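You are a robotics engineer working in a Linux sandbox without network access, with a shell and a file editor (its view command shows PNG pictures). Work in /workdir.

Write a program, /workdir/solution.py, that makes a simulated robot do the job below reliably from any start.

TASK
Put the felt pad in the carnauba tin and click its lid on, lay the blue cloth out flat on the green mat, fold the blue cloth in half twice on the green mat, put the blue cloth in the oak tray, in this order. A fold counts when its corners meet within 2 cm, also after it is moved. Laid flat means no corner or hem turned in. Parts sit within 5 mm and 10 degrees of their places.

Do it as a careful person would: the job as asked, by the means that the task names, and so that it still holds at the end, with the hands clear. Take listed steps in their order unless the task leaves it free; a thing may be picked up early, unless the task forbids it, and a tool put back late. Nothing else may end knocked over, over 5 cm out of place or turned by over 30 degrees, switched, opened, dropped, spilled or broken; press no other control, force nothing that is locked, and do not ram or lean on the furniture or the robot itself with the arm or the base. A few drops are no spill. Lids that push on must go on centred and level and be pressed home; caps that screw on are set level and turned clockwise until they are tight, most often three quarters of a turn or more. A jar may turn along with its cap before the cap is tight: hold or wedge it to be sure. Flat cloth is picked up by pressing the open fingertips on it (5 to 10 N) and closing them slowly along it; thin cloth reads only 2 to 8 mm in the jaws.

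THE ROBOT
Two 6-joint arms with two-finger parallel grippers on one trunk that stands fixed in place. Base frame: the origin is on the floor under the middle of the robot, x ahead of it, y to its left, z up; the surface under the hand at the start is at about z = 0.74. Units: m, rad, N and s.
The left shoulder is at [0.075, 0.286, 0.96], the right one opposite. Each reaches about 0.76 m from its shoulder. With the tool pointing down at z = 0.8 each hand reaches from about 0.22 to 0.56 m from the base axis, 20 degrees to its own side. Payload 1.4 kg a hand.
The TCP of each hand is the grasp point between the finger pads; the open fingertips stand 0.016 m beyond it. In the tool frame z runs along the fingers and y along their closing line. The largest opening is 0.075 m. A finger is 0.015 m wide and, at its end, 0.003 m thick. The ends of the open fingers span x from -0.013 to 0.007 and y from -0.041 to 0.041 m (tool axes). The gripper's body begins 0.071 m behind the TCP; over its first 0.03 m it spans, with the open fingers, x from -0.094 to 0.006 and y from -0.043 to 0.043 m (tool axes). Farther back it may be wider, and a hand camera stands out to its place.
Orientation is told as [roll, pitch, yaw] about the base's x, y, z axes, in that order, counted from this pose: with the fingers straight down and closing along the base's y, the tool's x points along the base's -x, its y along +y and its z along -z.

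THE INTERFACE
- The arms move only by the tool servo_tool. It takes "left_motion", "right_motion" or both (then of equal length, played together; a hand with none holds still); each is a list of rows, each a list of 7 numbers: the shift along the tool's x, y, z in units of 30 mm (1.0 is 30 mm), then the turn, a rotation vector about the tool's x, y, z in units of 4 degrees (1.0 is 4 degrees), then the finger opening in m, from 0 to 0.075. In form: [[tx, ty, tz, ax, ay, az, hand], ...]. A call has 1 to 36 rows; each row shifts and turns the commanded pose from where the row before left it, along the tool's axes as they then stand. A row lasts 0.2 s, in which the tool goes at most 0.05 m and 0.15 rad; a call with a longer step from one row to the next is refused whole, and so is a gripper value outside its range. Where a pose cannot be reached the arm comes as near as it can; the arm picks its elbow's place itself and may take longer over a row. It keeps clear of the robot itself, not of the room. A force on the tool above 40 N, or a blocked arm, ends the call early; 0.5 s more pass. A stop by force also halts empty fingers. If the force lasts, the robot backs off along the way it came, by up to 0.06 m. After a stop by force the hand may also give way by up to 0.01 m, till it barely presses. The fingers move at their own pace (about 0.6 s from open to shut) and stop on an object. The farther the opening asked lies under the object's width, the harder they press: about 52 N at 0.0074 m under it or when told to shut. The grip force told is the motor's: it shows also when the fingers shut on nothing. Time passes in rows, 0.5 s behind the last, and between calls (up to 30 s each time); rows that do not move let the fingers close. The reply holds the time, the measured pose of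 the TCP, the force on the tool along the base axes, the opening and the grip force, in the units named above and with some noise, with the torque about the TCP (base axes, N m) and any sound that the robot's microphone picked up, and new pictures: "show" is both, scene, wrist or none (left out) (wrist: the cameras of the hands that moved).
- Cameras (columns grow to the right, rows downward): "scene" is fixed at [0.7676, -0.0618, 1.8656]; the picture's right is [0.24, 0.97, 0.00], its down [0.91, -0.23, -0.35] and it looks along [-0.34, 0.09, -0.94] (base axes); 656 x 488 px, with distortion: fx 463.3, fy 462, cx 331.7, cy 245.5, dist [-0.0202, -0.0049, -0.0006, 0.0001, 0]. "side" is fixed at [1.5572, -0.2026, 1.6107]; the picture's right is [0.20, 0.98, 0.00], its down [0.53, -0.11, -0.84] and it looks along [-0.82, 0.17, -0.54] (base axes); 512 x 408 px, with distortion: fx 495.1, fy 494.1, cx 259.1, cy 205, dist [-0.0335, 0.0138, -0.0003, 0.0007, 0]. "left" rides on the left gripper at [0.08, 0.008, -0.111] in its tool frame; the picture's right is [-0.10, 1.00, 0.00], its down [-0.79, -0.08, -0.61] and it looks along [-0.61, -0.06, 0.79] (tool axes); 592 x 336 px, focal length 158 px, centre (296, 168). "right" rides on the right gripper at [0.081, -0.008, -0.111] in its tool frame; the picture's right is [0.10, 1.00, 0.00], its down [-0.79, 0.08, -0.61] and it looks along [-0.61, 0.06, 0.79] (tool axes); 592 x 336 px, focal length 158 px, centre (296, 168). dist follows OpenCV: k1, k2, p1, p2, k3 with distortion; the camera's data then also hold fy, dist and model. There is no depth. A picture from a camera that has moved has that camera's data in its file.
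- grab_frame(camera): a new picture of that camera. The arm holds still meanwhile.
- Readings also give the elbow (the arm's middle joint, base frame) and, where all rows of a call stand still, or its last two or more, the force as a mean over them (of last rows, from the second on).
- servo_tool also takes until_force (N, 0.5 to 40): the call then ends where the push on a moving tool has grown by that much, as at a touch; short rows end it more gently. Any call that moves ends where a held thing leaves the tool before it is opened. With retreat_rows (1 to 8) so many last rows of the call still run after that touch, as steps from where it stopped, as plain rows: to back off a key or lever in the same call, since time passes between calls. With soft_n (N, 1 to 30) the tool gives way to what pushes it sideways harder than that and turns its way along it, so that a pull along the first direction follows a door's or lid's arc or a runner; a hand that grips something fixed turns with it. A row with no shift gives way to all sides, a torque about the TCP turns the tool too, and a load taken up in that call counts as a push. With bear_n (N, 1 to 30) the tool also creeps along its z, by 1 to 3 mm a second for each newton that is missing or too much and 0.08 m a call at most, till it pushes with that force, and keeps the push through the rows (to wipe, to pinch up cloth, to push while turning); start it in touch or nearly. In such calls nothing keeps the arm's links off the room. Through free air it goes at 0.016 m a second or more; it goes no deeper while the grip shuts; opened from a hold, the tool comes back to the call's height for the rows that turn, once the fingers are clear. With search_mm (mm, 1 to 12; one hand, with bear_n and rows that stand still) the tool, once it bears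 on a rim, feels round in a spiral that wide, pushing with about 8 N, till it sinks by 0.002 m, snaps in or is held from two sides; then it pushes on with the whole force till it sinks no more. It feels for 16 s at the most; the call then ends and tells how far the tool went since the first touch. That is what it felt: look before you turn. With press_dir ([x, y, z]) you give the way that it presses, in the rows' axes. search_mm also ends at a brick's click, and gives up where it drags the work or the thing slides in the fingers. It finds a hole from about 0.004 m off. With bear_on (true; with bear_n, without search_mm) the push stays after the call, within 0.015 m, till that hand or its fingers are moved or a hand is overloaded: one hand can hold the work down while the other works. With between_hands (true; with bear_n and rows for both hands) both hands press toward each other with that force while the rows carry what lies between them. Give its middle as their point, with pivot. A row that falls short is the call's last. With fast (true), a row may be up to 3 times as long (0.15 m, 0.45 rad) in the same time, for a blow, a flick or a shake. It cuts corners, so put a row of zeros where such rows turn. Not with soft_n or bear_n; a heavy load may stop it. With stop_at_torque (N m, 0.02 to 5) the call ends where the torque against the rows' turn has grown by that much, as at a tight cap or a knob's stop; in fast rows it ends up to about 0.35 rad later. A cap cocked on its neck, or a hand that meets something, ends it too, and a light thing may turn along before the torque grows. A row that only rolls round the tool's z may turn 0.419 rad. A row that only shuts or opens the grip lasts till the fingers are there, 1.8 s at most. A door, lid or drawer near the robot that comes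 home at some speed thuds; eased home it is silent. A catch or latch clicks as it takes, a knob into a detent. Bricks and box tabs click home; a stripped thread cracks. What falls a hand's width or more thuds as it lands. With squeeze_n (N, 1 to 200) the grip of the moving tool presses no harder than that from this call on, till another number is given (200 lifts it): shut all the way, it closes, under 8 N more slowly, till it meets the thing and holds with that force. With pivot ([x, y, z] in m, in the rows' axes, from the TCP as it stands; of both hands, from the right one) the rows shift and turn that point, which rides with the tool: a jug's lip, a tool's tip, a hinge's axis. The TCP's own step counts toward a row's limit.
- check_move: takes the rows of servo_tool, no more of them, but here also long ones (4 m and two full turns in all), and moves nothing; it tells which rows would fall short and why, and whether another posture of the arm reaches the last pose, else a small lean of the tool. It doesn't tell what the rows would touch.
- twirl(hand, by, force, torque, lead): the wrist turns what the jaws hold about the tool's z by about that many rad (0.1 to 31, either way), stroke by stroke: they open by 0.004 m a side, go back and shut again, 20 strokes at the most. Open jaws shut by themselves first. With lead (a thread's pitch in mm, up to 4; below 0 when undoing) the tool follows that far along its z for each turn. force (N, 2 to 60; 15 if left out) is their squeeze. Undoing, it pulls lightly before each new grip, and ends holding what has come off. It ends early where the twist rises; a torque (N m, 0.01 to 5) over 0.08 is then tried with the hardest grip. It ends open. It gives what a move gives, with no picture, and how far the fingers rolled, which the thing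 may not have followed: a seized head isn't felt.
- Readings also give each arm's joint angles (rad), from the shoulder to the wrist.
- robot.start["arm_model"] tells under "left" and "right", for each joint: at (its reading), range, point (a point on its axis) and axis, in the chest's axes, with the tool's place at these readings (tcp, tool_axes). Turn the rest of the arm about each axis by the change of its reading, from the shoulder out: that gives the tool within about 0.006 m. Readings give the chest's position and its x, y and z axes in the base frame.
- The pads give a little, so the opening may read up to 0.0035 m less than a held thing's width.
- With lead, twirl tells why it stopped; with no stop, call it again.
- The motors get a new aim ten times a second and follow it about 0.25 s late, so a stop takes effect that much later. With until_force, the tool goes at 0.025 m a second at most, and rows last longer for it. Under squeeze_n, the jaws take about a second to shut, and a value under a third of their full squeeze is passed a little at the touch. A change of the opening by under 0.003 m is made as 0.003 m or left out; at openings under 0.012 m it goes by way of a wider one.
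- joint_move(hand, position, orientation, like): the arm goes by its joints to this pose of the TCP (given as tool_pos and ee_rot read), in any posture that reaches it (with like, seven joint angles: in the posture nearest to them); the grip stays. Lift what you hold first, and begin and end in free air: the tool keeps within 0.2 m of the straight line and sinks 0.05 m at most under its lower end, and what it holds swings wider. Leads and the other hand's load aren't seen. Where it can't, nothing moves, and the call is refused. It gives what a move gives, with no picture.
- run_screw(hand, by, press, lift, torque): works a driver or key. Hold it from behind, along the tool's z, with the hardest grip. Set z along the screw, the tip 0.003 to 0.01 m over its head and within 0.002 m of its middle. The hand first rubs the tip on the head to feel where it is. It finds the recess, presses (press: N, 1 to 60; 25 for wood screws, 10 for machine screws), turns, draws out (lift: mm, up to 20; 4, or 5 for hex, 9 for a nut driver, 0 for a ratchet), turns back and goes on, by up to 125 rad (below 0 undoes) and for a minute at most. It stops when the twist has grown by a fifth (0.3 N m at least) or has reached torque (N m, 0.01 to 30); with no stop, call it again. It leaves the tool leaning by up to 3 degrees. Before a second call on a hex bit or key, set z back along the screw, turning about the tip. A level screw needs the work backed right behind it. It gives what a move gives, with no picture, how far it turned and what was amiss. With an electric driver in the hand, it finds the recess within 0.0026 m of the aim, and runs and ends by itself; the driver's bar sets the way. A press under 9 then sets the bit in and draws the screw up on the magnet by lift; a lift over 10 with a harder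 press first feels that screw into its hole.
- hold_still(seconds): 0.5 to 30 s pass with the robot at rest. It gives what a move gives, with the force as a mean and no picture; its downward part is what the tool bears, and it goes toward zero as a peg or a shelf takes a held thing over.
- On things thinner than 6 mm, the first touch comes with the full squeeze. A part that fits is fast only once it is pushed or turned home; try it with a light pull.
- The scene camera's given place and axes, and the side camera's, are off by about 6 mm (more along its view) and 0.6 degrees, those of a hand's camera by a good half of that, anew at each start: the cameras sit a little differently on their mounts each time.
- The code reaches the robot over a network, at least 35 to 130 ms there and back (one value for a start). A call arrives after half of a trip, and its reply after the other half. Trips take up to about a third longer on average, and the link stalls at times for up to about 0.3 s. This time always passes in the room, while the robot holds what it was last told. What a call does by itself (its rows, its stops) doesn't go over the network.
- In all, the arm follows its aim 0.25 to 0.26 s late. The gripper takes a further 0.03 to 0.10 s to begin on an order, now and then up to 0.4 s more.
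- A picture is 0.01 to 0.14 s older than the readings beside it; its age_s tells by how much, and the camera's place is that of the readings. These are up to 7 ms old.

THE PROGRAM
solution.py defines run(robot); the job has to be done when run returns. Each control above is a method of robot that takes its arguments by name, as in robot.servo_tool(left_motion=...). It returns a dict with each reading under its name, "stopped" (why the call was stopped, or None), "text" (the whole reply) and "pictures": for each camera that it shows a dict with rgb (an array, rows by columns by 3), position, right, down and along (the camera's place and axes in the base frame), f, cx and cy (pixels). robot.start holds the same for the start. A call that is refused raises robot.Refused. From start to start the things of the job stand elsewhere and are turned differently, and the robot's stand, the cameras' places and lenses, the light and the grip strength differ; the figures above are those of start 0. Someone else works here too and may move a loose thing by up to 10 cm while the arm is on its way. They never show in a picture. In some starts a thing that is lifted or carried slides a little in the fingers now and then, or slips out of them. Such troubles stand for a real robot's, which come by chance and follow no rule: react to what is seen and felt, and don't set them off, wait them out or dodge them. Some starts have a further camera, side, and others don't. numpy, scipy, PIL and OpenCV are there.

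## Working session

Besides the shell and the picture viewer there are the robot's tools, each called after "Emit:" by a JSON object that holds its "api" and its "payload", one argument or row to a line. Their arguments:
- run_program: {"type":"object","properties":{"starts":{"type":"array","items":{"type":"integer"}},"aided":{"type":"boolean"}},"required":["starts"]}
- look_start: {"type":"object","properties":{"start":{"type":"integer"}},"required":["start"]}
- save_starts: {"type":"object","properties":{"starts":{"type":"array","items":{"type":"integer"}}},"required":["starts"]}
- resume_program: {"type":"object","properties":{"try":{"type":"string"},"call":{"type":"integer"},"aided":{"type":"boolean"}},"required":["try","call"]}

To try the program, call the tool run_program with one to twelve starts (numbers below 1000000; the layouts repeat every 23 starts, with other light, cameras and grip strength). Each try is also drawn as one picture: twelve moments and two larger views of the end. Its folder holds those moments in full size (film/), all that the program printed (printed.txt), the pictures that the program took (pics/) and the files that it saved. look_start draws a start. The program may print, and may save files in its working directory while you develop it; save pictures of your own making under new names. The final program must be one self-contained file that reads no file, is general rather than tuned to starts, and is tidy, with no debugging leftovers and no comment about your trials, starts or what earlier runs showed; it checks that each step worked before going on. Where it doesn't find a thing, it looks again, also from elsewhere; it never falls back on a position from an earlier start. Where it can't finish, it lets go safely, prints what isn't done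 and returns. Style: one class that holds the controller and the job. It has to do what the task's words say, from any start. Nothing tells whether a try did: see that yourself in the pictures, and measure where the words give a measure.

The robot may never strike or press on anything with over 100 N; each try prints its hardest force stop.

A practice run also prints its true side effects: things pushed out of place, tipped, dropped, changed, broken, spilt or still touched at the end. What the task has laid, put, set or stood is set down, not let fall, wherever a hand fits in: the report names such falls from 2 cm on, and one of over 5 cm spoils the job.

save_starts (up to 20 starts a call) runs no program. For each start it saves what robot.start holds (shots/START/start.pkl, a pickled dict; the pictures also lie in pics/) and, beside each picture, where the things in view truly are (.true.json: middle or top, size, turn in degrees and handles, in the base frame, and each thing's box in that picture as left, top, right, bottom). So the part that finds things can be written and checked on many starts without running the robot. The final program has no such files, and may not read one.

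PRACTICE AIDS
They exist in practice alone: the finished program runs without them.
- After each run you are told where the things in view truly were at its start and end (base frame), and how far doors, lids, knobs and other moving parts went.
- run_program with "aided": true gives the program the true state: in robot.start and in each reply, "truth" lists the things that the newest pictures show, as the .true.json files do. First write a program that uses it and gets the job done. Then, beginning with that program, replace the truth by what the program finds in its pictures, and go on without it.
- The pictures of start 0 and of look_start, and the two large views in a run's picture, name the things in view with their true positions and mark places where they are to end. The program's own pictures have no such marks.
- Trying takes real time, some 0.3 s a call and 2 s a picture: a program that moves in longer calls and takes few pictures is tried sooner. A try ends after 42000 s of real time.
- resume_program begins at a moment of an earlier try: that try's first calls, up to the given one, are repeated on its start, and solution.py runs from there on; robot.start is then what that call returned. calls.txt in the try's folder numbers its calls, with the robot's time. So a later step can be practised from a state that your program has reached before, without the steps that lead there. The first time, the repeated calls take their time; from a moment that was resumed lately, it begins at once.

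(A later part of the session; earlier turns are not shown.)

```bash
cd /workdir && ls && cat build.sh && wc -l src/* dev/* && cat src/10_head.py src/20_geom.py
```

```text
__pycache__
build.sh
dev
job.py
pics
runs
shots
solution.py
src
start0
view
#!/bin/bash
cd /workdir; cat src/*.py > job.py; python3 -c "import job"
     42 src/10_head.py
    142 src/20_geom.py
    153 src/30_vision.py
    222 src/50_ctrl.py
      3 src/90_tail.py
      0 dev/__pycache__
     12 dev/a.py
   7685 dev/cal.pkl
     53 dev/cal.py
     25 dev/cal2.py
     12 dev/cal3.py
     16 dev/cal4.py
     19 dev/cal5.py
     16 dev/col.py
     67 dev/ex.py
     62 dev/harness.py
     27 dev/kin.py
     28 dev/lib.py
     13 dev/mont.py
     12 dev/ov.py
    514 dev/probe.pkl
     25 dev/tips.py
   9148 totalwc: dev/__pycache__: Is a directory
```

```bash
cd /workdir && cat src/30_vision.py src/50_ctrl.py src/90_tail.py
```

```text
# ---------------------------------------------------------------- pictures

def camera_pose(picture):
    axes = np.array([picture["right"], picture["down"], picture["along"]]).T
    return pose_of(picture["position"], Rotation.from_matrix(axes).as_matrix())


def distorted(view, flat):
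    k1, k2, p1, p2, k3 = view["dist"]
    x, y = flat[..., 0], flat[..., 1]
    r2 = x * x + y * y
    scale = 1 + r2 * (k1 + r2 * (k2 + r2 * k3))
    return np.stack([x * scale + 2 * p1 * x * y + p2 * (r2 + 2 * x * x),
                     y * scale + 2 * p2 * x * y + p1 * (r2 + 2 * y * y)], axis=-1)


def project(view, points):
    local = carried(np.linalg.inv(view["pose"]), points)
    flat = local[..., :2] / np.maximum(local[..., 2:], 1e-3)
    return (distorted(view, flat) if view["dist"].any() else flat) * view["focal"] + view["centre"]


def sight_lines(view, pixels):
    """Rays through the pixels, in the camera's axes."""
    seen = (np.asarray(pixels, float) - view["centre"]) / view["focal"]
    flat = seen.copy()
    for _ in range(4 if view["dist"].any() else 0):
        flat += seen - distorted(view, flat)
    return at_height(flat, 1.0)


def on_plane(view, pixels, height):
    rays = sight_lines(view, pixels) @ view["pose"][:3, :3].T
    origin = view["pose"][:3, 3]
    return (origin + rays * (height - origin[2]) / np.minimum(rays[..., 2:], -1e-3))[..., :2]


def sample(image, pixels):
    """The image at a 2-D array of pixel places; NaN outside of it."""
    return cv2.remap(image.astype(np.float32), pixels.astype(np.float32), None, cv2.INTER_LINEAR,
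                     borderMode=cv2.BORDER_CONSTANT, borderValue=(np.nan,) * 4)


def grid(middle, reach, step):
    """A square of places on the table; its rows run with x, its columns with y."""
    line = np.arange(-reach, reach + step / 2, step)
    return np.stack(np.meshgrid(line, line, indexing="ij"), axis=-1) + np.asarray(middle)[:2]


def pixel_grid(view):
    return np.moveaxis(np.indices(view["rgb"].shape[:2])[::-1], 0, -1)


def chroma(rgb):
    """Logarithms of red and of blue against green."""
    logs = np.log(cv2.GaussianBlur(rgb, (0, 0), 0.7) + 6)
    return logs[..., ::2] - logs[..., 1:2]


def disc(radius):
    return cv2.getStructuringElement(cv2.MORPH_ELLIPSE, (2 * int(radius) + 1,) * 2)


def morph(mask, operation, radius):
    return cv2.morphologyEx(mask.astype(np.uint8), operation, disc(radius)) > 0


def largest_patch(mask):
    labels, count = ndimage.label(mask)
    return labels == 1 + np.bincount(labels.ravel())[1:].argmax() if count else mask


def outlines(mask):
    found = cv2.findContours(mask.astype(np.uint8), cv2.RETR_EXTERNAL, cv2.CHAIN_APPROX_NONE)[0]
    return [line[:, 0].astype(float) for line in sorted(found, key=len, reverse=True)]


def over_bench(view):
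    places = on_plane(view, pixel_grid(view), TABLE)
    return (abs(places[..., 0] - 0.52) < 0.36) & (abs(places[..., 1] + 0.08) < 0.55)


def mat_tint(view, mat):
    """The mat's colour in this camera, found as what is greener than the bench; None if unseen."""
    colours, light, bench = chroma(view["rgb"]), view["rgb"].min(axis=2), over_bench(view)
    if bench.sum() < 2000:
        return None
    white = np.median(colours[bench & (light >= np.percentile(light[bench], 85))], axis=0)
    green = bench & (colours < white - 0.05).all(axis=2) & (light > 40)
    if mat is not None:
        green &= abs(into_frame(mat, on_plane(view, pixel_grid(view), TABLE))).max(axis=2) < MAT / 2
    return np.median(colours[green], axis=0) if green.sum() > 2500 else None


def mat_edge(view):
    """Pixels, to a fraction, where the mat borders on the bare bench."""
    green = (length(view["colour"]) < 0.09) & over_bench(view) & (view["grey"] > 40)
    steps = np.arange(-4, 4.01, 0.25)
    found = [np.empty((0, 2))]
    for line in outlines(morph(green, cv2.MORPH_OPEN, 2)):
        if len(line) < 60:
            break
        normal = unit(np.roll(line, -4, axis=0) - np.roll(line, 4, axis=0))[:, ::-1] * [-1, 1]
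        across = line[:, None] + steps[:, None] * normal[:, None]
        grey, beyond = sample(view["grey"], across), sample(view["colour"], across)[:, -3]
        dark, bright = grey[:, :5].mean(axis=1), grey[:, -6:].mean(axis=1)
        good = (bright > 1.2 * dark) & (beyond > 0.03).all(axis=1) & np.isfinite(grey).all(axis=1)
        rise = (grey[good] - dark[good, None]) / (bright - dark)[good, None]
        offset = steps[-1] + 0.125 - 0.25 * np.clip(2 * rise - 0.5, 0, 1).sum(axis=1)
        found.append(line[good] + offset[:, None] * normal[good])
    found = np.concatenate(found)
    return found[::max(1, len(found) // 70)]


def off_mat_edge(pose, rays, mat):
    """By what angle each ray of a camera passes the nearest edge of the mat."""
    corners = carried(np.linalg.inv(pose), at_height(rectangle(mat, MAT), TABLE))
    normals = np.cross(corners, np.roll(corners, -1, axis=0))
    misses = rays @ (normals / length(normals[:, :2])[:, None]).T
    return misses[np.arange(len(rays)), abs(misses).argmin(axis=1)]


def find_mat(view):
    """The mat's frame; None unless enough of its edge shows."""
    edge = on_plane(view, mat_edge(view), TABLE)
    if len(edge) < 40:
        return None
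    bounds = np.percentile(edge, [4, 96], axis=0)

    def misfit(frame):
        return abs(into_frame(frame, edge)).max(axis=1) - MAT / 2

    fits = [least_squares(misfit, [*middle, yaw], loss="cauchy", f_scale=0.004)
            for middle in (bounds[0] + MAT / 2, bounds[1] - MAT / 2) for yaw in (-0.4, 0, 0.4)]
    best = min(fits, key=lambda fit: fit.cost)
    return np.r_[best.x[:2], wrapped(best.x[2], np.pi / 2)] if np.median(abs(best.fun)) < 0.006 else None


def gripper_shape(views, expected):
    """The open gripper's pixels in its own camera, and those of its two fingertips."""
    grey = np.percentile([view["grey"] for view in views], 70, axis=0)
    tips = []
    for column, row in expected.astype(int):
        patch = cv2.resize(grey[row - 16:row + 25, column - 20:column + 21], None, fx=4, fy=4,
                           interpolation=cv2.INTER_CUBIC)
        dark, bright = np.percentile(patch[-20:], 10), np.median(patch[:50])
        rows, columns = np.nonzero(largest_patch(patch < (dark + bright) / 2))
        end = np.array([columns[rows < rows.min() + 6].mean() + 0.5, rows.min()])
        tips.append(end / 4 - 0.5 + [column - 20, row - 16])
    body = largest_patch(morph(grey < 0.6 * dark + 0.4 * bright, cv2.MORPH_OPEN, 1))
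    return morph(ndimage.binary_fill_holes(body), cv2.MORPH_DILATE, 4), np.array(tips)


# ---------------------------------------------------------------- controller and job

class Job:
    """Drives both arms and does the job. A step that cannot be finished raises RuntimeError."""

    def __init__(self, robot):
        self.robot = robot
        self.reading = robot.start
        self.aim = {hand: self.read_pose(hand) for hand in SIDE}  # as the arms read it
        self.opening = {hand: OPEN for hand in SIDE}
        self.errors = {hand: USUAL_ERRORS.copy() for hand in SIDE}
        self.scene_error = np.zeros(6)
        self.tint = {}
        self.gripper = {}
        self.mat = None
        self.tray = None

    # ------------------------------------------------------------ moving

    def read_pose(self, hand):
        axes = Rotation.from_euler("xyz", self.reading[hand + "_ee_rot"]).as_matrix() @ FINGERS_DOWN
        return pose_of(self.reading[hand + "_tool_pos"] + TIP_BEYOND_TCP * axes[:, 2], axes)

    def corrected(self, hand, read):
        return true_pose(hand, arm_joints(hand, read), self.errors[hand])

    def as_read(self, hand, pose):
        """What the arm reads when the hand is truly at this pose."""
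        read = pose
        for _ in range(3):
            joints = arm_joints(hand, read)
            read = arm_pose(hand, joints) @ np.linalg.inv(true_pose(hand, joints, self.errors[hand])) @ pose
        return read

    def pose(self, hand):
        return self.corrected(hand, self.read_pose(hand))

    def aimed(self, hand):
        return self.corrected(hand, self.aim[hand])

    def tip(self, hand):
        return self.pose(hand)[:3, 3]

    def width(self, hand):
        return self.reading[hand + "_gripper_width"]

    def can_reach(self, hand, pose):
        return reaches(hand, self.as_read(hand, pose))

    def reaching(self, hand, point, lean=0.1, yaw=None):
        """A pose at the point that leans by as much more as it takes to get there."""
        yaw = outward(hand, point) if yaw is None else yaw
        for angle in np.arange(lean, 2.0, 0.04):
            pose = leaning(point, yaw, angle)
            if self.can_reach(hand, pose):
                return pose
        return leaning(point, yaw, max(lean, 1.0))

    def play(self, tracks, **options):
        """Sends each hand's list of (pose as read, opening); tells why it stopped early, or None."""
        for first in range(0, len(next(iter(tracks.values()))), MOST_ROWS):
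            motions, lines = {}, {}
            for hand, track in tracks.items():
                part = track[first:first + MOST_ROWS]
                lines[hand] = [self.aim[hand]] + [pose for pose, _ in part]
                motions[hand + "_motion"] = [
                    np.r_[(pose[:3, 3] - before[:3, 3]) @ before[:3, :3] / ROW_SHIFT,
                          turn_between(before, pose) / ROW_TURN, np.clip(opening, 0, OPEN)].tolist()
                    for before, (pose, opening) in zip(lines[hand], part)]
            self.reading = self.robot.servo_tool(**motions, **options)
            stopped = self.reading["stopped"]
            for hand, line in lines.items():
                self.opening[hand] = motions[hand + "_motion"][-1][6]
                self.aim[hand] = self.aim_after_stop(hand, line) if stopped else line[-1]
            if stopped:
                return stopped
        return None

    def aim_after_stop(self, hand, line):
        """A stop leaves the commanded pose on the rows' line, as far along as the hand got."""
        here = self.read_pose(hand)[:3, 3]
        nearest = []
        for first, second in zip(line, line[1:]):
            step = second[:3, 3] - first[:3, 3]
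            part = (here - first[:3, 3]) @ step / (step @ step + 1e-12)
            nearest.append(blend(first, second, np.clip(part, 0, 1)))
        return min(nearest, key=lambda pose: length(pose[:3, 3] - here))

    def move(self, ways, speed=0.22, opening=None, rows=1, rest=0, **options):
        """Moves hands together, each straight through its list of poses (None: stay).

        The fingers go to the opening over the first stretch; a stretch has at least so many rows.
        """
        tracks = {hand: [] for hand in ways}
        now = {hand: (self.aim[hand], self.opening[hand]) for hand in ways}
        for stretch in zip(*ways.values()):
            goals = {hand: now[hand][0] if pose is None else self.as_read(hand, pose)
                     for hand, pose in zip(ways, stretch)}
            count = int(np.ceil(max(
                max(length(goal[:3, 3] - now[hand][0][:3, 3]) / (speed * ROW_TIME),
                    length(turn_between(now[hand][0], goal)) / 0.14, rows)
                for hand, goal in goals.items())))
            for hand, goal in goals.items():
                pose, gap = now[hand]
                change = 0 if opening is None else opening - gap
                tracks[hand] += [(blend(pose, goal, row / count), gap + change * row / count)
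                                 for row in range(1, count + 1)]
                now[hand] = tracks[hand][-1]
        return self.play({hand: track + track[-1:] * rest for hand, track in tracks.items()}, **options)

    def go(self, hand, *poses, **options):
        return self.move({hand: poses}, **options)

    def settle(self, goals, within=0.0015, tries=3):
        """Works off what friction and sag leave between free hands and their goals."""
        for _ in range(tries):
            misses = {hand: goal[:3, 3] - self.tip(hand) for hand, goal in goals.items()}
            misses = {hand: miss for hand, miss in misses.items() if within < length(miss) < 0.03}
            if not misses:
                return
            self.play({hand: [(shifted(self.aim[hand], 0.8 * miss), self.opening[hand])]
                       for hand, miss in misses.items()})

    def travel(self, goals, height=TABLE + 0.11, **options):
        """Takes hands to their goals, crossing the bench at no less than this height."""
        ways = {}
        for hand, goal in goals.items():
            start = self.aimed(hand)
            joints = np.linspace(arm_joints(hand, start), arm_joints(hand, goal), 4)
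            way = [start] + [arm_pose(hand, between) for between in joints[1:-1]] + [goal]
            ways[hand] = [shifted(pose, UP * max(0, height - pose[2, 3])) for pose in way] + [goal]
        return self.move(ways, **options)

    def park(self, *hands):
        """Opens the hands and swings them out to the sides, clear of the scene camera's view."""
        goals = {hand: self.reaching(hand, [0.18, 0.55 * SIDE[hand], 0.98]) for hand in hands or SIDE}
        goals = {hand: goal for hand, goal in goals.items() if length(goal[:3, 3] - self.tip(hand)) > 0.03}
        if goals:
            self.travel(goals, opening=OPEN)

    # ------------------------------------------------------------ looking

    def look(self, camera):
        picture = self.robot.grab_frame(camera=camera)["pictures"][camera]
        rgb = np.asarray(picture["rgb"], np.float32)
        dist = picture.get("dist")
        view = {"rgb": rgb, "grey": rgb.mean(axis=2), "pose": camera_pose(picture),
                "focal": np.array([picture["f"], picture.get("fy") or picture["f"]]),
                "centre": np.array([picture["cx"], picture["cy"]]),
                "dist": np.zeros(5) if dist is None else np.array(dist, float),
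                "blind": self.gripper.get(camera, np.zeros(rgb.shape[:2], bool))}
        if camera in SIDE:
            read = self.read_pose(camera)
            view["joints"] = arm_joints(camera, read)
            view["mount"] = np.linalg.inv(read) @ view["pose"]
            view["pose"] = self.pose(camera) @ view["mount"] @ nudge(self.errors[camera][16:])
        else:
            view["pose"] = view["pose"] @ nudge(self.scene_error)
        if self.tint.get(camera) is None:
            self.tint[camera] = mat_tint(view, self.mat)
        tint = self.tint[camera]
        view["colour"] = chroma(rgb) - ((-0.15, -0.22) if tint is None else tint)
        view["blue"] = view["colour"][..., 1] - view["colour"][..., 0]
        return view

    def calibrate(self):
        """Finds the mat, then fits the scene camera and both arms to its edges."""
        self.park()
        for _ in range(3):
            view = self.look("scene")
            self.mat = find_mat(view)
            if self.mat is not None:
                break
            self.tint.clear()
        else:
            raise RuntimeError("the green mat was not found")
        self.fit_scene_camera(view)
        views = {hand: [] for hand in SIDE}
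        for ahead, aside, height, twist, lean in ((-0.08, 0.32, 0.15, -0.7, 0.0), (0.1, 0.22, 0.16, -0.3, 0.3),
                                                  (0.0, 0.15, 0.2, 0.8, 0.2), (-0.1, 0.15, 0.16, 0.2, -0.1),
                                                  (-0.1, 0.2, 0.13, -0.1, 0.6)):
            goals = {}
            for hand, side in SIDE.items():
                point = at_height(from_frame(self.mat, [ahead, aside * side]), TABLE + height)
                goals[hand] = self.reaching(hand, point, lean, outward(hand, point) + twist * side)
            self.travel(goals, rest=1)
            for hand in SIDE:
                views[hand].append(self.look(hand))
        for hand in SIDE:
            self.fit_arm(hand, views[hand])

    def fit_scene_camera(self, view):
        rays = sight_lines(view, mat_edge(view))
        spread = np.array([0.006, 0.006, 0.012, 0.01, 0.01, 0.01])

        def misfit(error):
            pixels = off_mat_edge(view["pose"] @ nudge(error * spread), rays, self.mat) * view["focal"][0]
            return np.r_[2 * pixels, error]

        self.scene_error = spread * least_squares(misfit, np.zeros(6), loss="soft_l1").x

    def fit_arm(self, hand, views):
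        mount = views[0]["mount"]
        self.gripper[hand], tips = gripper_shape(views, project({**views[0], "pose": mount}, OPEN_TIPS))
        sightings = [(view["joints"], sight_lines(view, mat_edge(view))) for view in views]

        def misfit(scaled, tolerance):
            errors = USUAL_ERRORS + ERROR_SPREAD * scaled
            camera = mount @ nudge(errors[16:])
            pixels = views[0]["focal"][0] * np.concatenate(
                [off_mat_edge(true_pose(hand, joints, errors) @ camera, rays, self.mat)
                 for joints, rays in sightings])
            off_tips = project({**views[0], "pose": camera}, OPEN_TIPS) - tips
            return np.r_[scaled, 3 * off_tips.ravel(), 0.6 * tolerance * np.arctan(pixels / tolerance)]

        scaled = np.zeros(len(USUAL_ERRORS))
        for tolerance in (15, 4, 1.5):
            fit = least_squares(misfit, scaled, args=(tolerance,), ftol=1e-3, max_nfev=15)
            scaled = fit.x
        self.errors[hand] = USUAL_ERRORS + ERROR_SPREAD * scaled
        return np.median(abs(fit.fun[len(scaled):])) / 0.6


def run(robot):
    Job(robot).run()
```

```bash
cd /workdir && cat dev/harness.py dev/mont.py dev/lib.py solution.py; ls runs
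```

```text
import sys, os, time, pickle, copy, traceback, shutil, re
sys.path[:0]=['/workdir','/workdir/dev']
import job
from job import *
np.set_printoptions(precision=3,suppress=True,linewidth=220)
class Spy:
    def __init__(s,robot): s.r=robot; s.start=robot.start; s.Refused=robot.Refused; s.n=0; s.truth={}; s.take(robot.start); s.job=None; s.states={}; s.t=robot.start.get('time_s',0)
    def take(s,r):
        for t in r.get('truth') or []: s.truth[t['name']+(' floor' if t['name']=='oak tray' and 'top' in t else '')]=t
    def __getattr__(s,name):
        def f(**kw):
            if s.job: s.states[s.n]={k:(v if k=='gripper' else copy.deepcopy(v)) for k,v in s.job.__dict__.items() if k not in('robot','views')}
            t=time.time(); r=getattr(s.r,name)(**kw); s.n+=1; s.take(r)
            if name=='servo_tool':
                j=s.job; j.reading=r; who=[f.name for f in traceback.extract_stack()[:-1] if f.name not in('play','move','go','travel')][-1]
                extra=[l for l in r['text'].split('\n') if not re.match(r'(left|right)[_ ]|time_s|chest|stopped in',l)]
                print(f"#{s.n} t{r['time_s']:.0f}+{r['time_s']-s.t:.1f} {who}",*[f"{h[0]}{j.tip(h)} F{np.round(r[h+'_wrist_force']).astype(int)} w{r[h+'_gripper_width']*1000:.1f} g{r[h+'_grasp_force']:.0f}" for h in SIDE if h+'_motion' in kw],(r['stopped'] or '')[:75],*extra)
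                s.t=r['time_s']
            return r
        return f
class Dev(Job):
    def __init__(s,robot,state=None):
        spy=Spy(robot); s.views=[]
        if state is None: super().__init__(spy)
        else: s.__dict__.update(state); s.robot=spy
        spy.job=s
    def look(s,camera,tag=None):
        v=super().look(camera); tag=tag or traceback.extract_stack()[-2].name
        name=f'v/{s.robot.n:03d}_{camera}_{tag}.png'; os.makedirs('v',exist_ok=True); cv2.imwrite(name,v['rgb'][:,:,::-1].astype(np.uint8))
        s.views.append(dict({k:x for k,x in v.items() if k not in('rgb','grey','colour','blue')},name=name,n=s.robot.n,camera=camera,tag=tag,tint=s.tint[camera],truth=copy.deepcopy(s.robot.truth),mat=s.mat,tray=s.tray,hands={h:s.pose(h) for h in SIDE},widths={h:s.width(h) for h in SIDE}))
        return v
    def snap(s,tag,*cams):
        for c in cams:
            try: s.look(c,tag)
            except s.robot.Refused: pass
        if 'blue cloth' in s.robot.truth: print('   ',tag,s.corners().round(3).tolist(),s.robot.truth['blue cloth'].get('lies_open'),s.robot.truth['blue cloth']['top_z'])
    def w(s,p): return to_world(s.mat,s.robot.truth,p)
    def corners(s): return s.w(s.robot.truth['blue cloth']['own_corners'])
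    def true(s,name): return s.w(s.robot.truth[name]['centre'])
    def fit_arm(s,hand,views):
        t=time.process_time(); r=super().fit_arm(hand,views); print('fit',hand,'px',r,'cpu %.1f'%(time.process_time()-t),((s.errors[hand]-USUAL_ERRORS)/ERROR_SPREAD).round(1)); return r
def to_world(mat,truth,p):
    p=np.array(p,float); m=truth['green mat']['top']; p[...,:2]=from_frame(mat,p[...,:2]-m[:2]); return p
def start_no(): return int(re.search(r'start(\d+)',os.getcwd()).group(1))
def drive(robot,fn,resume=None,cls=Dev):
    out=sys.stdout; sys.stdout=open('log.txt','w',buffering=1); shutil.copy('/workdir/job.py','job_used.py'); t=time.time()
    j=cls(robot,pickle.load(open(f'/workdir/runs/{resume[0]}/states.pkl','rb'))[resume[1]] if resume else None); msg=None
    if resume: j.robot.n=resume[1]
    try: msg=fn(j)
    except Exception as e: traceback.print_exc(file=sys.stdout); msg='EXC '+repr(e)
    finally:
        j.robot.states[j.robot.n]={k:v for k,v in j.__dict__.items() if k not in('robot','views')}
        pickle.dump(j.views,open('views.pkl','wb')); pickle.dump(j.robot.states,open('states.pkl','wb')); print('RESULT',msg); sys.stdout=out
    print(msg or '','real %.0f cpu %.0f'%(time.time()-t,time.process_time()))
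def views(run,pick=lambda v:True):
    for v in pickle.load(open(f'/workdir/runs/{run}/views.pkl','rb')):
        if not pick(v): continue
        v['rgb']=cv2.imread(f'/workdir/runs/{run}/'+v['name'])[:,:,::-1].astype(np.float32); v['grey']=v['rgb'].mean(2)
        v['colour']=chroma(v['rgb'])-(v['tint'] if v['tint'] is not None else (-.15,-.22)); v['blue']=v['colour'][...,1]-v['colour'][...,0]
        yield v
def top(v,middle,reach,step=0.001,z=TABLE):
    return np.nan_to_num(sample(v['rgb'],project(v,at_height(grid(middle,reach,step),z))))[:,:,::-1].astype(np.uint8).copy()
import sys, cv2, numpy as np
def montage(files, cols, scale=1.0, out='view/m.png', labels=None):
    ims=[cv2.imread(f) if isinstance(f,str) else f for f in files]
    ims=[cv2.resize(i,None,fx=scale,fy=scale,interpolation=cv2.INTER_AREA if scale<1 else cv2.INTER_CUBIC) for i in ims]
    h=max(i.shape[0] for i in ims); w=max(i.shape[1] for i in ims)
    rows=(len(ims)+cols-1)//cols
    M=np.zeros((rows*h,cols*w,3),np.uint8)
    for k,i in enumerate(ims):
        if labels: cv2.putText(i,str(labels[k]),(3,14),0,0.5,(0,0,255),1,cv2.LINE_AA)
        M[k//cols*h:k//cols*h+i.shape[0],k%cols*w:k%cols*w+i.shape[1]]=i
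    cv2.imwrite(out,M)
if __name__=='__main__':
    montage(sys.argv[4:],int(sys.argv[2]),float(sys.argv[3]),sys.argv[1],labels=[f.split('/')[-1][:-4] for f in sys.argv[4:]])
import pickle, json, numpy as np, cv2, os, sys
sys.path.insert(0,'/workdir/dev'); sys.path.insert(0,'/workdir')
from mont import montage
def load(s): return pickle.load(open(f'/workdir/shots/{s}/start.pkl','rb'))
def truth(s):
    out={}
    for c in ('scene','side','left','right'):
        f=f'/workdir/shots/{s}/pics/000_{c}.true.json'
        if os.path.exists(f):
            for t in json.load(open(f))['things']:
                out[t['name']+(' floor' if t['name']=='oak tray' and 'top' in t else '')]=t
    return out
def loadpic(png):
    d=json.load(open(png[:-4]+'.json')); d['rgb']=cv2.imread(png)[:,:,::-1].copy(); return d
def project(p,P):
    P=np.asarray(P,float); R=np.array([p['right'],p['down'],p['along']])
    c=(P-np.array(p['position']))@R.T
    x=c[...,0]/c[...,2]; y=c[...,1]/c[...,2]
    if p.get('dist') is not None:
        k1,k2,p1,p2,k3=p['dist']; r=x*x+y*y; g=1+k1*r+k2*r*r+k3*r**3
        x,y=x*g+2*p1*x*y+p2*(r+2*x*x), y*g+p1*(r+2*y*y)+2*p2*x*y
    return np.stack([p['cx']+p['f']*x,p['cy']+p.get('fy',p['f'])*y],-1)
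def ortho(p,cx,cy,hx,hy,res=0.001,z=0.74):
    # rows: +x downward, cols: +y to the right
    xs=cx+np.arange(-hx,hx,res); ys=cy+np.arange(-hy,hy,res)
    X,Y=np.meshgrid(xs,ys,indexing='ij')
    uv=project(p,np.stack([X,Y,np.full_like(X,z)],-1)).astype(np.float32)
    return cv2.remap(np.asarray(p['rgb'])[:,:,::-1],uv[...,0],uv[...,1],cv2.INTER_CUBIC)
import sys; sys.path.insert(0,'/workdir/dev')
from harness import *
def exp(j):
    j.calibrate(); j.park('left'); h='right'
    def P(p,z): return j.reaching(h,at_height(p,z),.1)
    pad=j.true('felt pad')
    j.travel({h:P(pad,.84)}); j.look(h,'pad'); pad=j.true('felt pad')
    j.go(h,P(pad,.79)); j.look(h,'pad'); pad=j.true('felt pad'); j.go(h,P(pad,.785)); 
    j.go(h,P(pad,.753),speed=.08); j.settle({h:P(pad,.753)})
    j.go(h,None,opening=0); j.go(h,P(pad,.86))
    rng=np.random.default_rng(1); ps=[]
    while len(ps)<45:
        a=rng.uniform(-.8,.9); p=at_height(shoulder(h)[:2]+heading(a)*rng.uniform(.3,.7),.84+rng.uniform(0,.55)**2)
        T=leaning(p,a+rng.uniform(-.7,.7),rng.uniform(-.15,1.1)); q=arm_joints(h,j.as_read(h,T))
        if j.can_reach(h,T) and (q[2]<1.3 or rng.random()<.4): ps.append((a,T))
    for a,T in sorted(ps,key=lambda t:t[0]):
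        j.travel({h:T},height=.84,rest=1); j.look(h,'probe')
    j.travel({h:P(pad,.755)}); j.go(h,None,opening=OPEN); j.go(h,P(pad,.86))
def run(robot): drive(robot,exp)
003_start0
004_start0
005_start0
005_start1
005_start14
005_start5
005_start7
005_start8
006_start0
006_start2
006_start5
006_start7
007_start0
007_start14
007_start5
007_start7
```

```bash
cd /workdir && cat src/10_head.py src/20_geom.py; ls runs/006_start0/v runs/004_start0 runs/004_start0/v | head -100
```

```text
"""Packs a waxing kit away: pad into the tin, lid on, cloth laid flat, folded twice, into the tray.

The mat's edges tie the scene camera and both arms into one frame, in which all places are told.
A pose is a 4 x 4 matrix with the tool's axes and the point between the fingertips.
"""
import cv2
import numpy as np
from scipy import ndimage
from scipy.optimize import least_squares
from scipy.spatial.transform import Rotation

# The things of the job (m).
TABLE = 0.74
MAT = 0.44
CLOTH = 0.30
TRAY_FLOOR, TRAY_TOP = TABLE + 0.008, TABLE + 0.032
TRAY_OUTER, TRAY_INNER, TRAY_LEDGE = 0.114, 0.104, 0.198  # from the middle of its well
PAD_RADIUS, PAD_HEIGHT = 0.0205, 0.019
TIN_RADIUS, TIN_HEIGHT = 0.026, 0.042
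LID_RADIUS, LID_HEIGHT = 0.0283, 0.023

# The robot.
SIDE = {"left": 1, "right": -1}
OTHER = {"left": "right", "right": "left"}
OPEN = 0.075
ROW_TIME, ROW_SHIFT, ROW_TURN, MOST_ROWS = 0.2, 0.03, np.radians(4), 36
UPPER_ARM, FOREARM, WRIST, ELBOW_SET = 0.264, 0.2522, 0.074, 0.2405
TIP_BEYOND_TCP = 0.016
TIP_FROM_WRIST = np.array([0.0441, 0.0, 0.1664 + TIP_BEYOND_TCP])
OPEN_TIPS = np.array([[0.0058, -0.0395, 0.0], [0.0058, 0.0395, 0.0]])  # as the hand's camera sees them
JOINTS_LOW = np.array([-1.4, -1.2, 0.75, -1.45, 0.2, -1.95])
JOINTS_HIGH = np.array([1.4, 1.9, 2.9, 1.47, 2.95, 1.95])
FINGERS_DOWN = np.diag([-1.0, 1.0, -1.0])
UP = np.array([0.0, 0.0, 1.0])

# How an arm differs from its readings: joint offsets (6), sag (4), shift and turn of its
# mount (6), shift and turn of its camera (6). What is usual, and the spread about that.
USUAL_ERRORS = np.r_[np.zeros(6), 0.0008, -0.0007, 0.0075, 0.002, 0, 0, 0, 0, -0.019, 0, np.zeros(6)]
ERROR_SPREAD = np.r_[0.015, 0.015, 0.015, 0.05, 0.03, 0.04, 0.0005, 0.001, 0.002, 0.002,
                     0.025, 0.02, 0.006, 0.004, 0.005, 0.01, 0.0025, 0.0025, 0.004, 0.006, 0.006, 0.006]


# ---------------------------------------------------------------- geometry

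def turn(axis, angle):
    """Rotation about the x, y or z axis."""
    i, j = {"x": (1, 2), "y": (2, 0), "z": (0, 1)}[axis]
    matrix = np.eye(3)
    matrix[i, i] = matrix[j, j] = np.cos(angle)
    matrix[j, i], matrix[i, j] = np.sin(angle), -np.sin(angle)
    return matrix


def pose_of(point, axes):
    pose = np.eye(4)
    pose[:3, :3], pose[:3, 3] = axes, point
    return pose


def nudge(values):
    """The pose made by a shift and a rotation vector."""
    return pose_of(values[:3], cv2.Rodrigues(np.array(values[3:6], float))[0])


def placed(pose, point):
    return pose_of(point, pose[:3, :3])


def shifted(pose, shift):
    return placed(pose, pose[:3, 3] + shift)


def carried(pose, points):
    return np.asarray(points) @ pose[:3, :3].T + pose[:3, 3]


def turn_between(first, second):
    return Rotation.from_matrix(first[:3, :3].T @ second[:3, :3]).as_rotvec()


def blend(first, second, part):
    axes = first[:3, :3] @ cv2.Rodrigues(turn_between(first, second) * part)[0]
    return pose_of(first[:3, 3] * (1 - part) + second[:3, 3] * part, axes)


def at_height(points, height):
    points = np.asarray(points, float)[..., :2]
    return np.concatenate([points, np.full(points.shape[:-1] + (1,), height)], axis=-1)


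def length(vectors):
    return np.linalg.norm(vectors, axis=-1)


def unit(vectors):
    return vectors / (length(vectors)[..., None] + 1e-12)


def heading(angle):
    return np.stack([np.cos(angle), np.sin(angle)], axis=-1)


def bearing(vector):
    return np.arctan2(vector[..., 1], vector[..., 0])


def wrapped(angle, period=2 * np.pi):
    return (angle + period / 2) % period - period / 2


def from_frame(frame, points):
    """Points told in a frame (x, y, yaw) on the table, as places on the table."""
    return np.asarray(points) @ turn("z", frame[2])[:2, :2].T + frame[:2]


def into_frame(frame, points):
    return (np.asarray(points)[..., :2] - frame[:2]) @ turn("z", frame[2])[:2, :2]


def rectangle(frame, size):
    """Corners in the order near right, far right, far left, near left (at yaw 0)."""
    return from_frame(frame, np.array([[-1, -1], [1, -1], [1, 1], [-1, 1]]) * np.asarray(size) / 2)


# ---------------------------------------------------------------- arms

def shoulder(hand):
    return np.array([0.06, 0.3 * SIDE[hand], 0.96])


def arm_pose(hand, joints):
    side = SIDE[hand]
    slopes = np.array([joints[1], joints[1] + joints[2] - ELBOW_SET, joints[1:4].sum()])
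    links = np.array([UPPER_ARM, FOREARM, WRIST])
    swing = turn("z", -side * joints[0])
    wrist = swing @ [0.02 + links @ np.sin(slopes), 0, links @ np.cos(slopes)]
    axes = (swing @ turn("y", slopes[2] - np.pi) @ turn("x", side * (joints[4] - np.pi / 2))
            @ turn("z", side * joints[5]) @ FINGERS_DOWN)
    return pose_of(shoulder(hand) + wrist + axes @ TIP_FROM_WRIST, axes)


def arm_joints(hand, pose):
    side = SIDE[hand]
    wrist = carried(pose, -TIP_FROM_WRIST) - shoulder(hand)
    swing = bearing(wrist)
    axes = turn("z", -swing) @ pose[:3, :3] @ FINGERS_DOWN
    lean = -np.arctan2(axes[0, 2], axes[2, 2])
    tilt = -np.arcsin(np.clip(axes[1, 2], -1, 1))
    roll = np.arctan2(axes[1, 0], axes[1, 1])
    out = length(wrist[:2]) - 0.02 - WRIST * np.sin(lean)
    up = wrist[2] + WRIST * np.cos(lean)
    cosine = (out ** 2 + up ** 2 - UPPER_ARM ** 2 - FOREARM ** 2) / (2 * UPPER_ARM * FOREARM)
    bend = np.arccos(np.clip(cosine, -1, 1))
    lift = np.arctan2(out, up) - np.arctan2(FOREARM * np.sin(bend), UPPER_ARM + FOREARM * np.cos(bend))
    elbow = bend + ELBOW_SET
    return np.array([-side * swing, lift, elbow, np.pi - lean - lift - elbow,
                     np.pi / 2 + side * tilt, side * roll])


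def reaches(hand, pose):
    joints = arm_joints(hand, pose)
    return bool((joints > JOINTS_LOW).all() and (joints < JOINTS_HIGH).all())


def true_pose(hand, joints, errors):
    """Where the hand is when its joints read so."""
    wrist_load = 1.3 * np.sin(joints[1:4].sum())
    elbow_load = wrist_load + 5 * np.sin(joints[1] + joints[2] - ELBOW_SET)
    shoulder_load = elbow_load + 8 * np.sin(joints[1])
    sag = [0, errors[6] * shoulder_load, errors[7] * elbow_load,
           errors[8] * wrist_load + errors[9] * np.tanh(10 * wrist_load), 0, 0]
    pose = shifted(arm_pose(hand, joints + errors[:6] + sag), -shoulder(hand))
    return shifted(nudge(errors[10:16]) @ pose, shoulder(hand))


def outward(hand, point):
    return bearing(np.asarray(point)[:2] - shoulder(hand)[:2])


def leaning(point, yaw, lean):
    """Fingertips level with each other, leaning from straight down toward the heading yaw."""
    return pose_of(point, turn("z", yaw) @ turn("y", -lean) @ FINGERS_DOWN)


runs/004_start0:
calls.txt
film
film.png
log.pkl
pics
printed.txt
solution.py
x_00_above_left.png
x_00_above_scene.png
x_00_above_side.png
x_01_low_left.png
x_02_touch_left.png
x_03_shut_left.png
x_04_lift_left.png
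x_04_lift_side.png
x_05_lift2_left.png
x_05_lift2_scene.png
x_05_lift2_side.png
x_06_lift3_left.png
x_06_lift3_right.png
x_06_lift3_scene.png
x_06_lift3_side.png
x_07_lift4_side.png
x_08_laid_left.png
x_08_laid_scene.png
x_08_laid_side.png
x_09_done_left.png
x_09_done_scene.png
x_09_done_side.png

runs/006_start0/v:
002_scene_calibrate.png
003_left_calibrate.png
004_right_calibrate.png
006_left_calibrate.png
007_right_calibrate.png
009_left_calibrate.png
010_right_calibrate.png
012_left_calibrate.png
013_right_calibrate.png
015_left_calibrate.png
016_right_calibrate.png
018_left_calibrate.png
019_right_calibrate.png
021_scene_tray.png
023_right_pad.png
025_right_pad.png
034_right_held.png
036_right_tin.png
041_right_tinlow.png
043_right_in.png
047_right_padin.png
049_right_lid.png
051_right_lid.png
059_right_heldlid.png
061_right_tin2.png
062_side_tin2.png
067_right_tin2low.png
069_right_on.png
071_right_pressed.png
074_right_closed.png
076_scene_end.pngls: cannot access 'runs/004_start0/v': No such file or directory
```

View /workdir/start0/pics/000_scene.png

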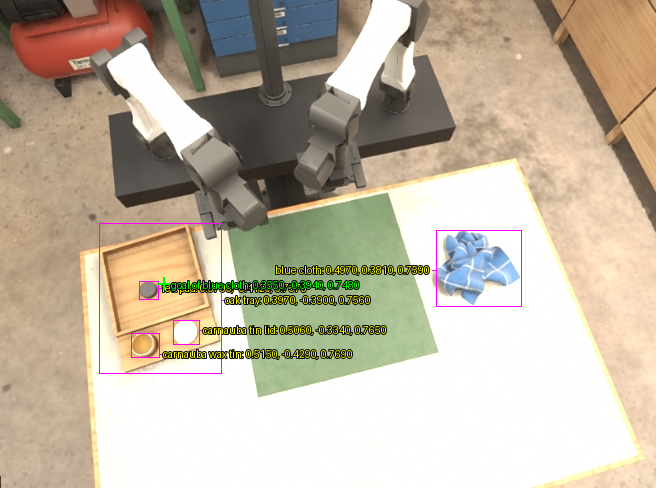

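```bash
cd /workdir && python3 dev/mont.py view/m.png 3 0.8 runs/006_start0/v/{023,025,034,036,041,047,049,051,059,061,067,074}_right*.png; cat runs/006_start0/solution.py
```

```text
import sys; sys.path.insert(0,'/workdir/dev')
from harness import *
def exp(j):
    j.calibrate(); j.park(); j.look('scene','tray'); h='right'
    pad,tin,lid=[j.true(n) for n in('felt pad','carnauba wax tin','carnauba tin lid')]
    def common(a,b):
        for lean in np.arange(0.1,1,.03):
            if all(j.can_reach(h,leaning(at_height(p,z),outward(h,p),lean)) for p in(a,b) for z in(.75,.86)): return lean
    def P(p,z): return leaning(at_height(p,z),outward(h,p),lean)
    lean=common(pad,tin); print('lean',lean)
    j.travel({h:P(pad,.84)}); j.look(h,'pad'); pad=j.true('felt pad')
    j.go(h,P(pad,.79)); j.look(h,'pad'); pad=j.true('felt pad'); j.go(h,P(pad,.785)); j.settle({h:P(pad,.785)})
    j.go(h,P(pad,.757),speed=.08); j.settle({h:P(pad,.757)}); print(pad)
    j.go(h,None,opening=0,squeeze_n=15); print(j.robot.truth['felt pad'])
    j.go(h,P(pad,.85)); j.look(h,'held'); print(j.true('felt pad')-j.tip(h),j.robot.truth['felt pad']['tilt'])
    j.go(h,P(tin,.85)); j.look(h,'tin'); tin=j.true('carnauba wax tin'); off=j.true('felt pad')-j.tip(h); print(off)
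    j.go(h,P(tin-off,.808)); j.settle({h:P(tin-off,.808)},.001); j.look(h,'tinlow')
    j.go(h,P(tin-off,.765),until_force=5); j.look(h,'in'); print('in',j.true('felt pad')-tin)
    j.go(h,None,opening=j.width(h)+.006); j.go(h,P(tin-off,.85),speed=.1); j.go(h,None,opening=OPEN); j.look(h,'padin')
    print('pad',j.true('felt pad')-j.true('carnauba wax tin'),j.robot.truth['felt pad'],j.true('carnauba wax tin')-tin)
    lean=common(lid,tin); print('lean',lean)
    j.travel({h:P(lid,.84)}); j.look(h,'lid'); lid=j.true('carnauba tin lid')
    j.go(h,P(lid,.80)); j.look(h,'lid'); lid=j.true('carnauba tin lid'); j.go(h,P(lid,.795)); j.settle({h:P(lid,.795)})
    j.go(h,P(lid,.759),speed=.08); j.settle({h:P(lid,.759)})
    j.go(h,None,opening=0,squeeze_n=30)
    j.go(h,P(lid,.86)); j.look(h,'heldlid'); print(j.true('carnauba tin lid')-j.tip(h),j.robot.truth['carnauba tin lid']['tilt'])
    j.go(h,P(tin,.86)); j.look(h,'tin2'); j.look('side','tin2'); tin=j.true('carnauba wax tin'); off=j.true('carnauba tin lid')-j.tip(h); print(off)
    j.go(h,P(tin-off,.812)); j.settle({h:P(tin-off,.812)},.001); j.look(h,'tin2low')
    j.go(h,P(tin-off,.77),until_force=6); j.look(h,'on'); print('on',j.true('carnauba tin lid')-tin,j.robot.truth['carnauba tin lid']['tilt'])
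    j.go(h,None,rows=10,bear_n=28,press_dir=(-j.pose(h)[2,:3]).tolist()); j.look(h,'pressed'); print('pressed',j.true('carnauba tin lid')-tin,j.robot.truth['carnauba tin lid']['tilt'],[k for k in j.reading if not k.startswith(('left','right'))])
    j.go(h,None,opening=OPEN); j.go(h,P(tin-off,.85)); j.look(h,'closed'); print('aim off',j.aimed(h)[:3,3]-j.tip(h))
    j.park(); j.look('scene','end')
def run(robot): drive(robot,exp)
```

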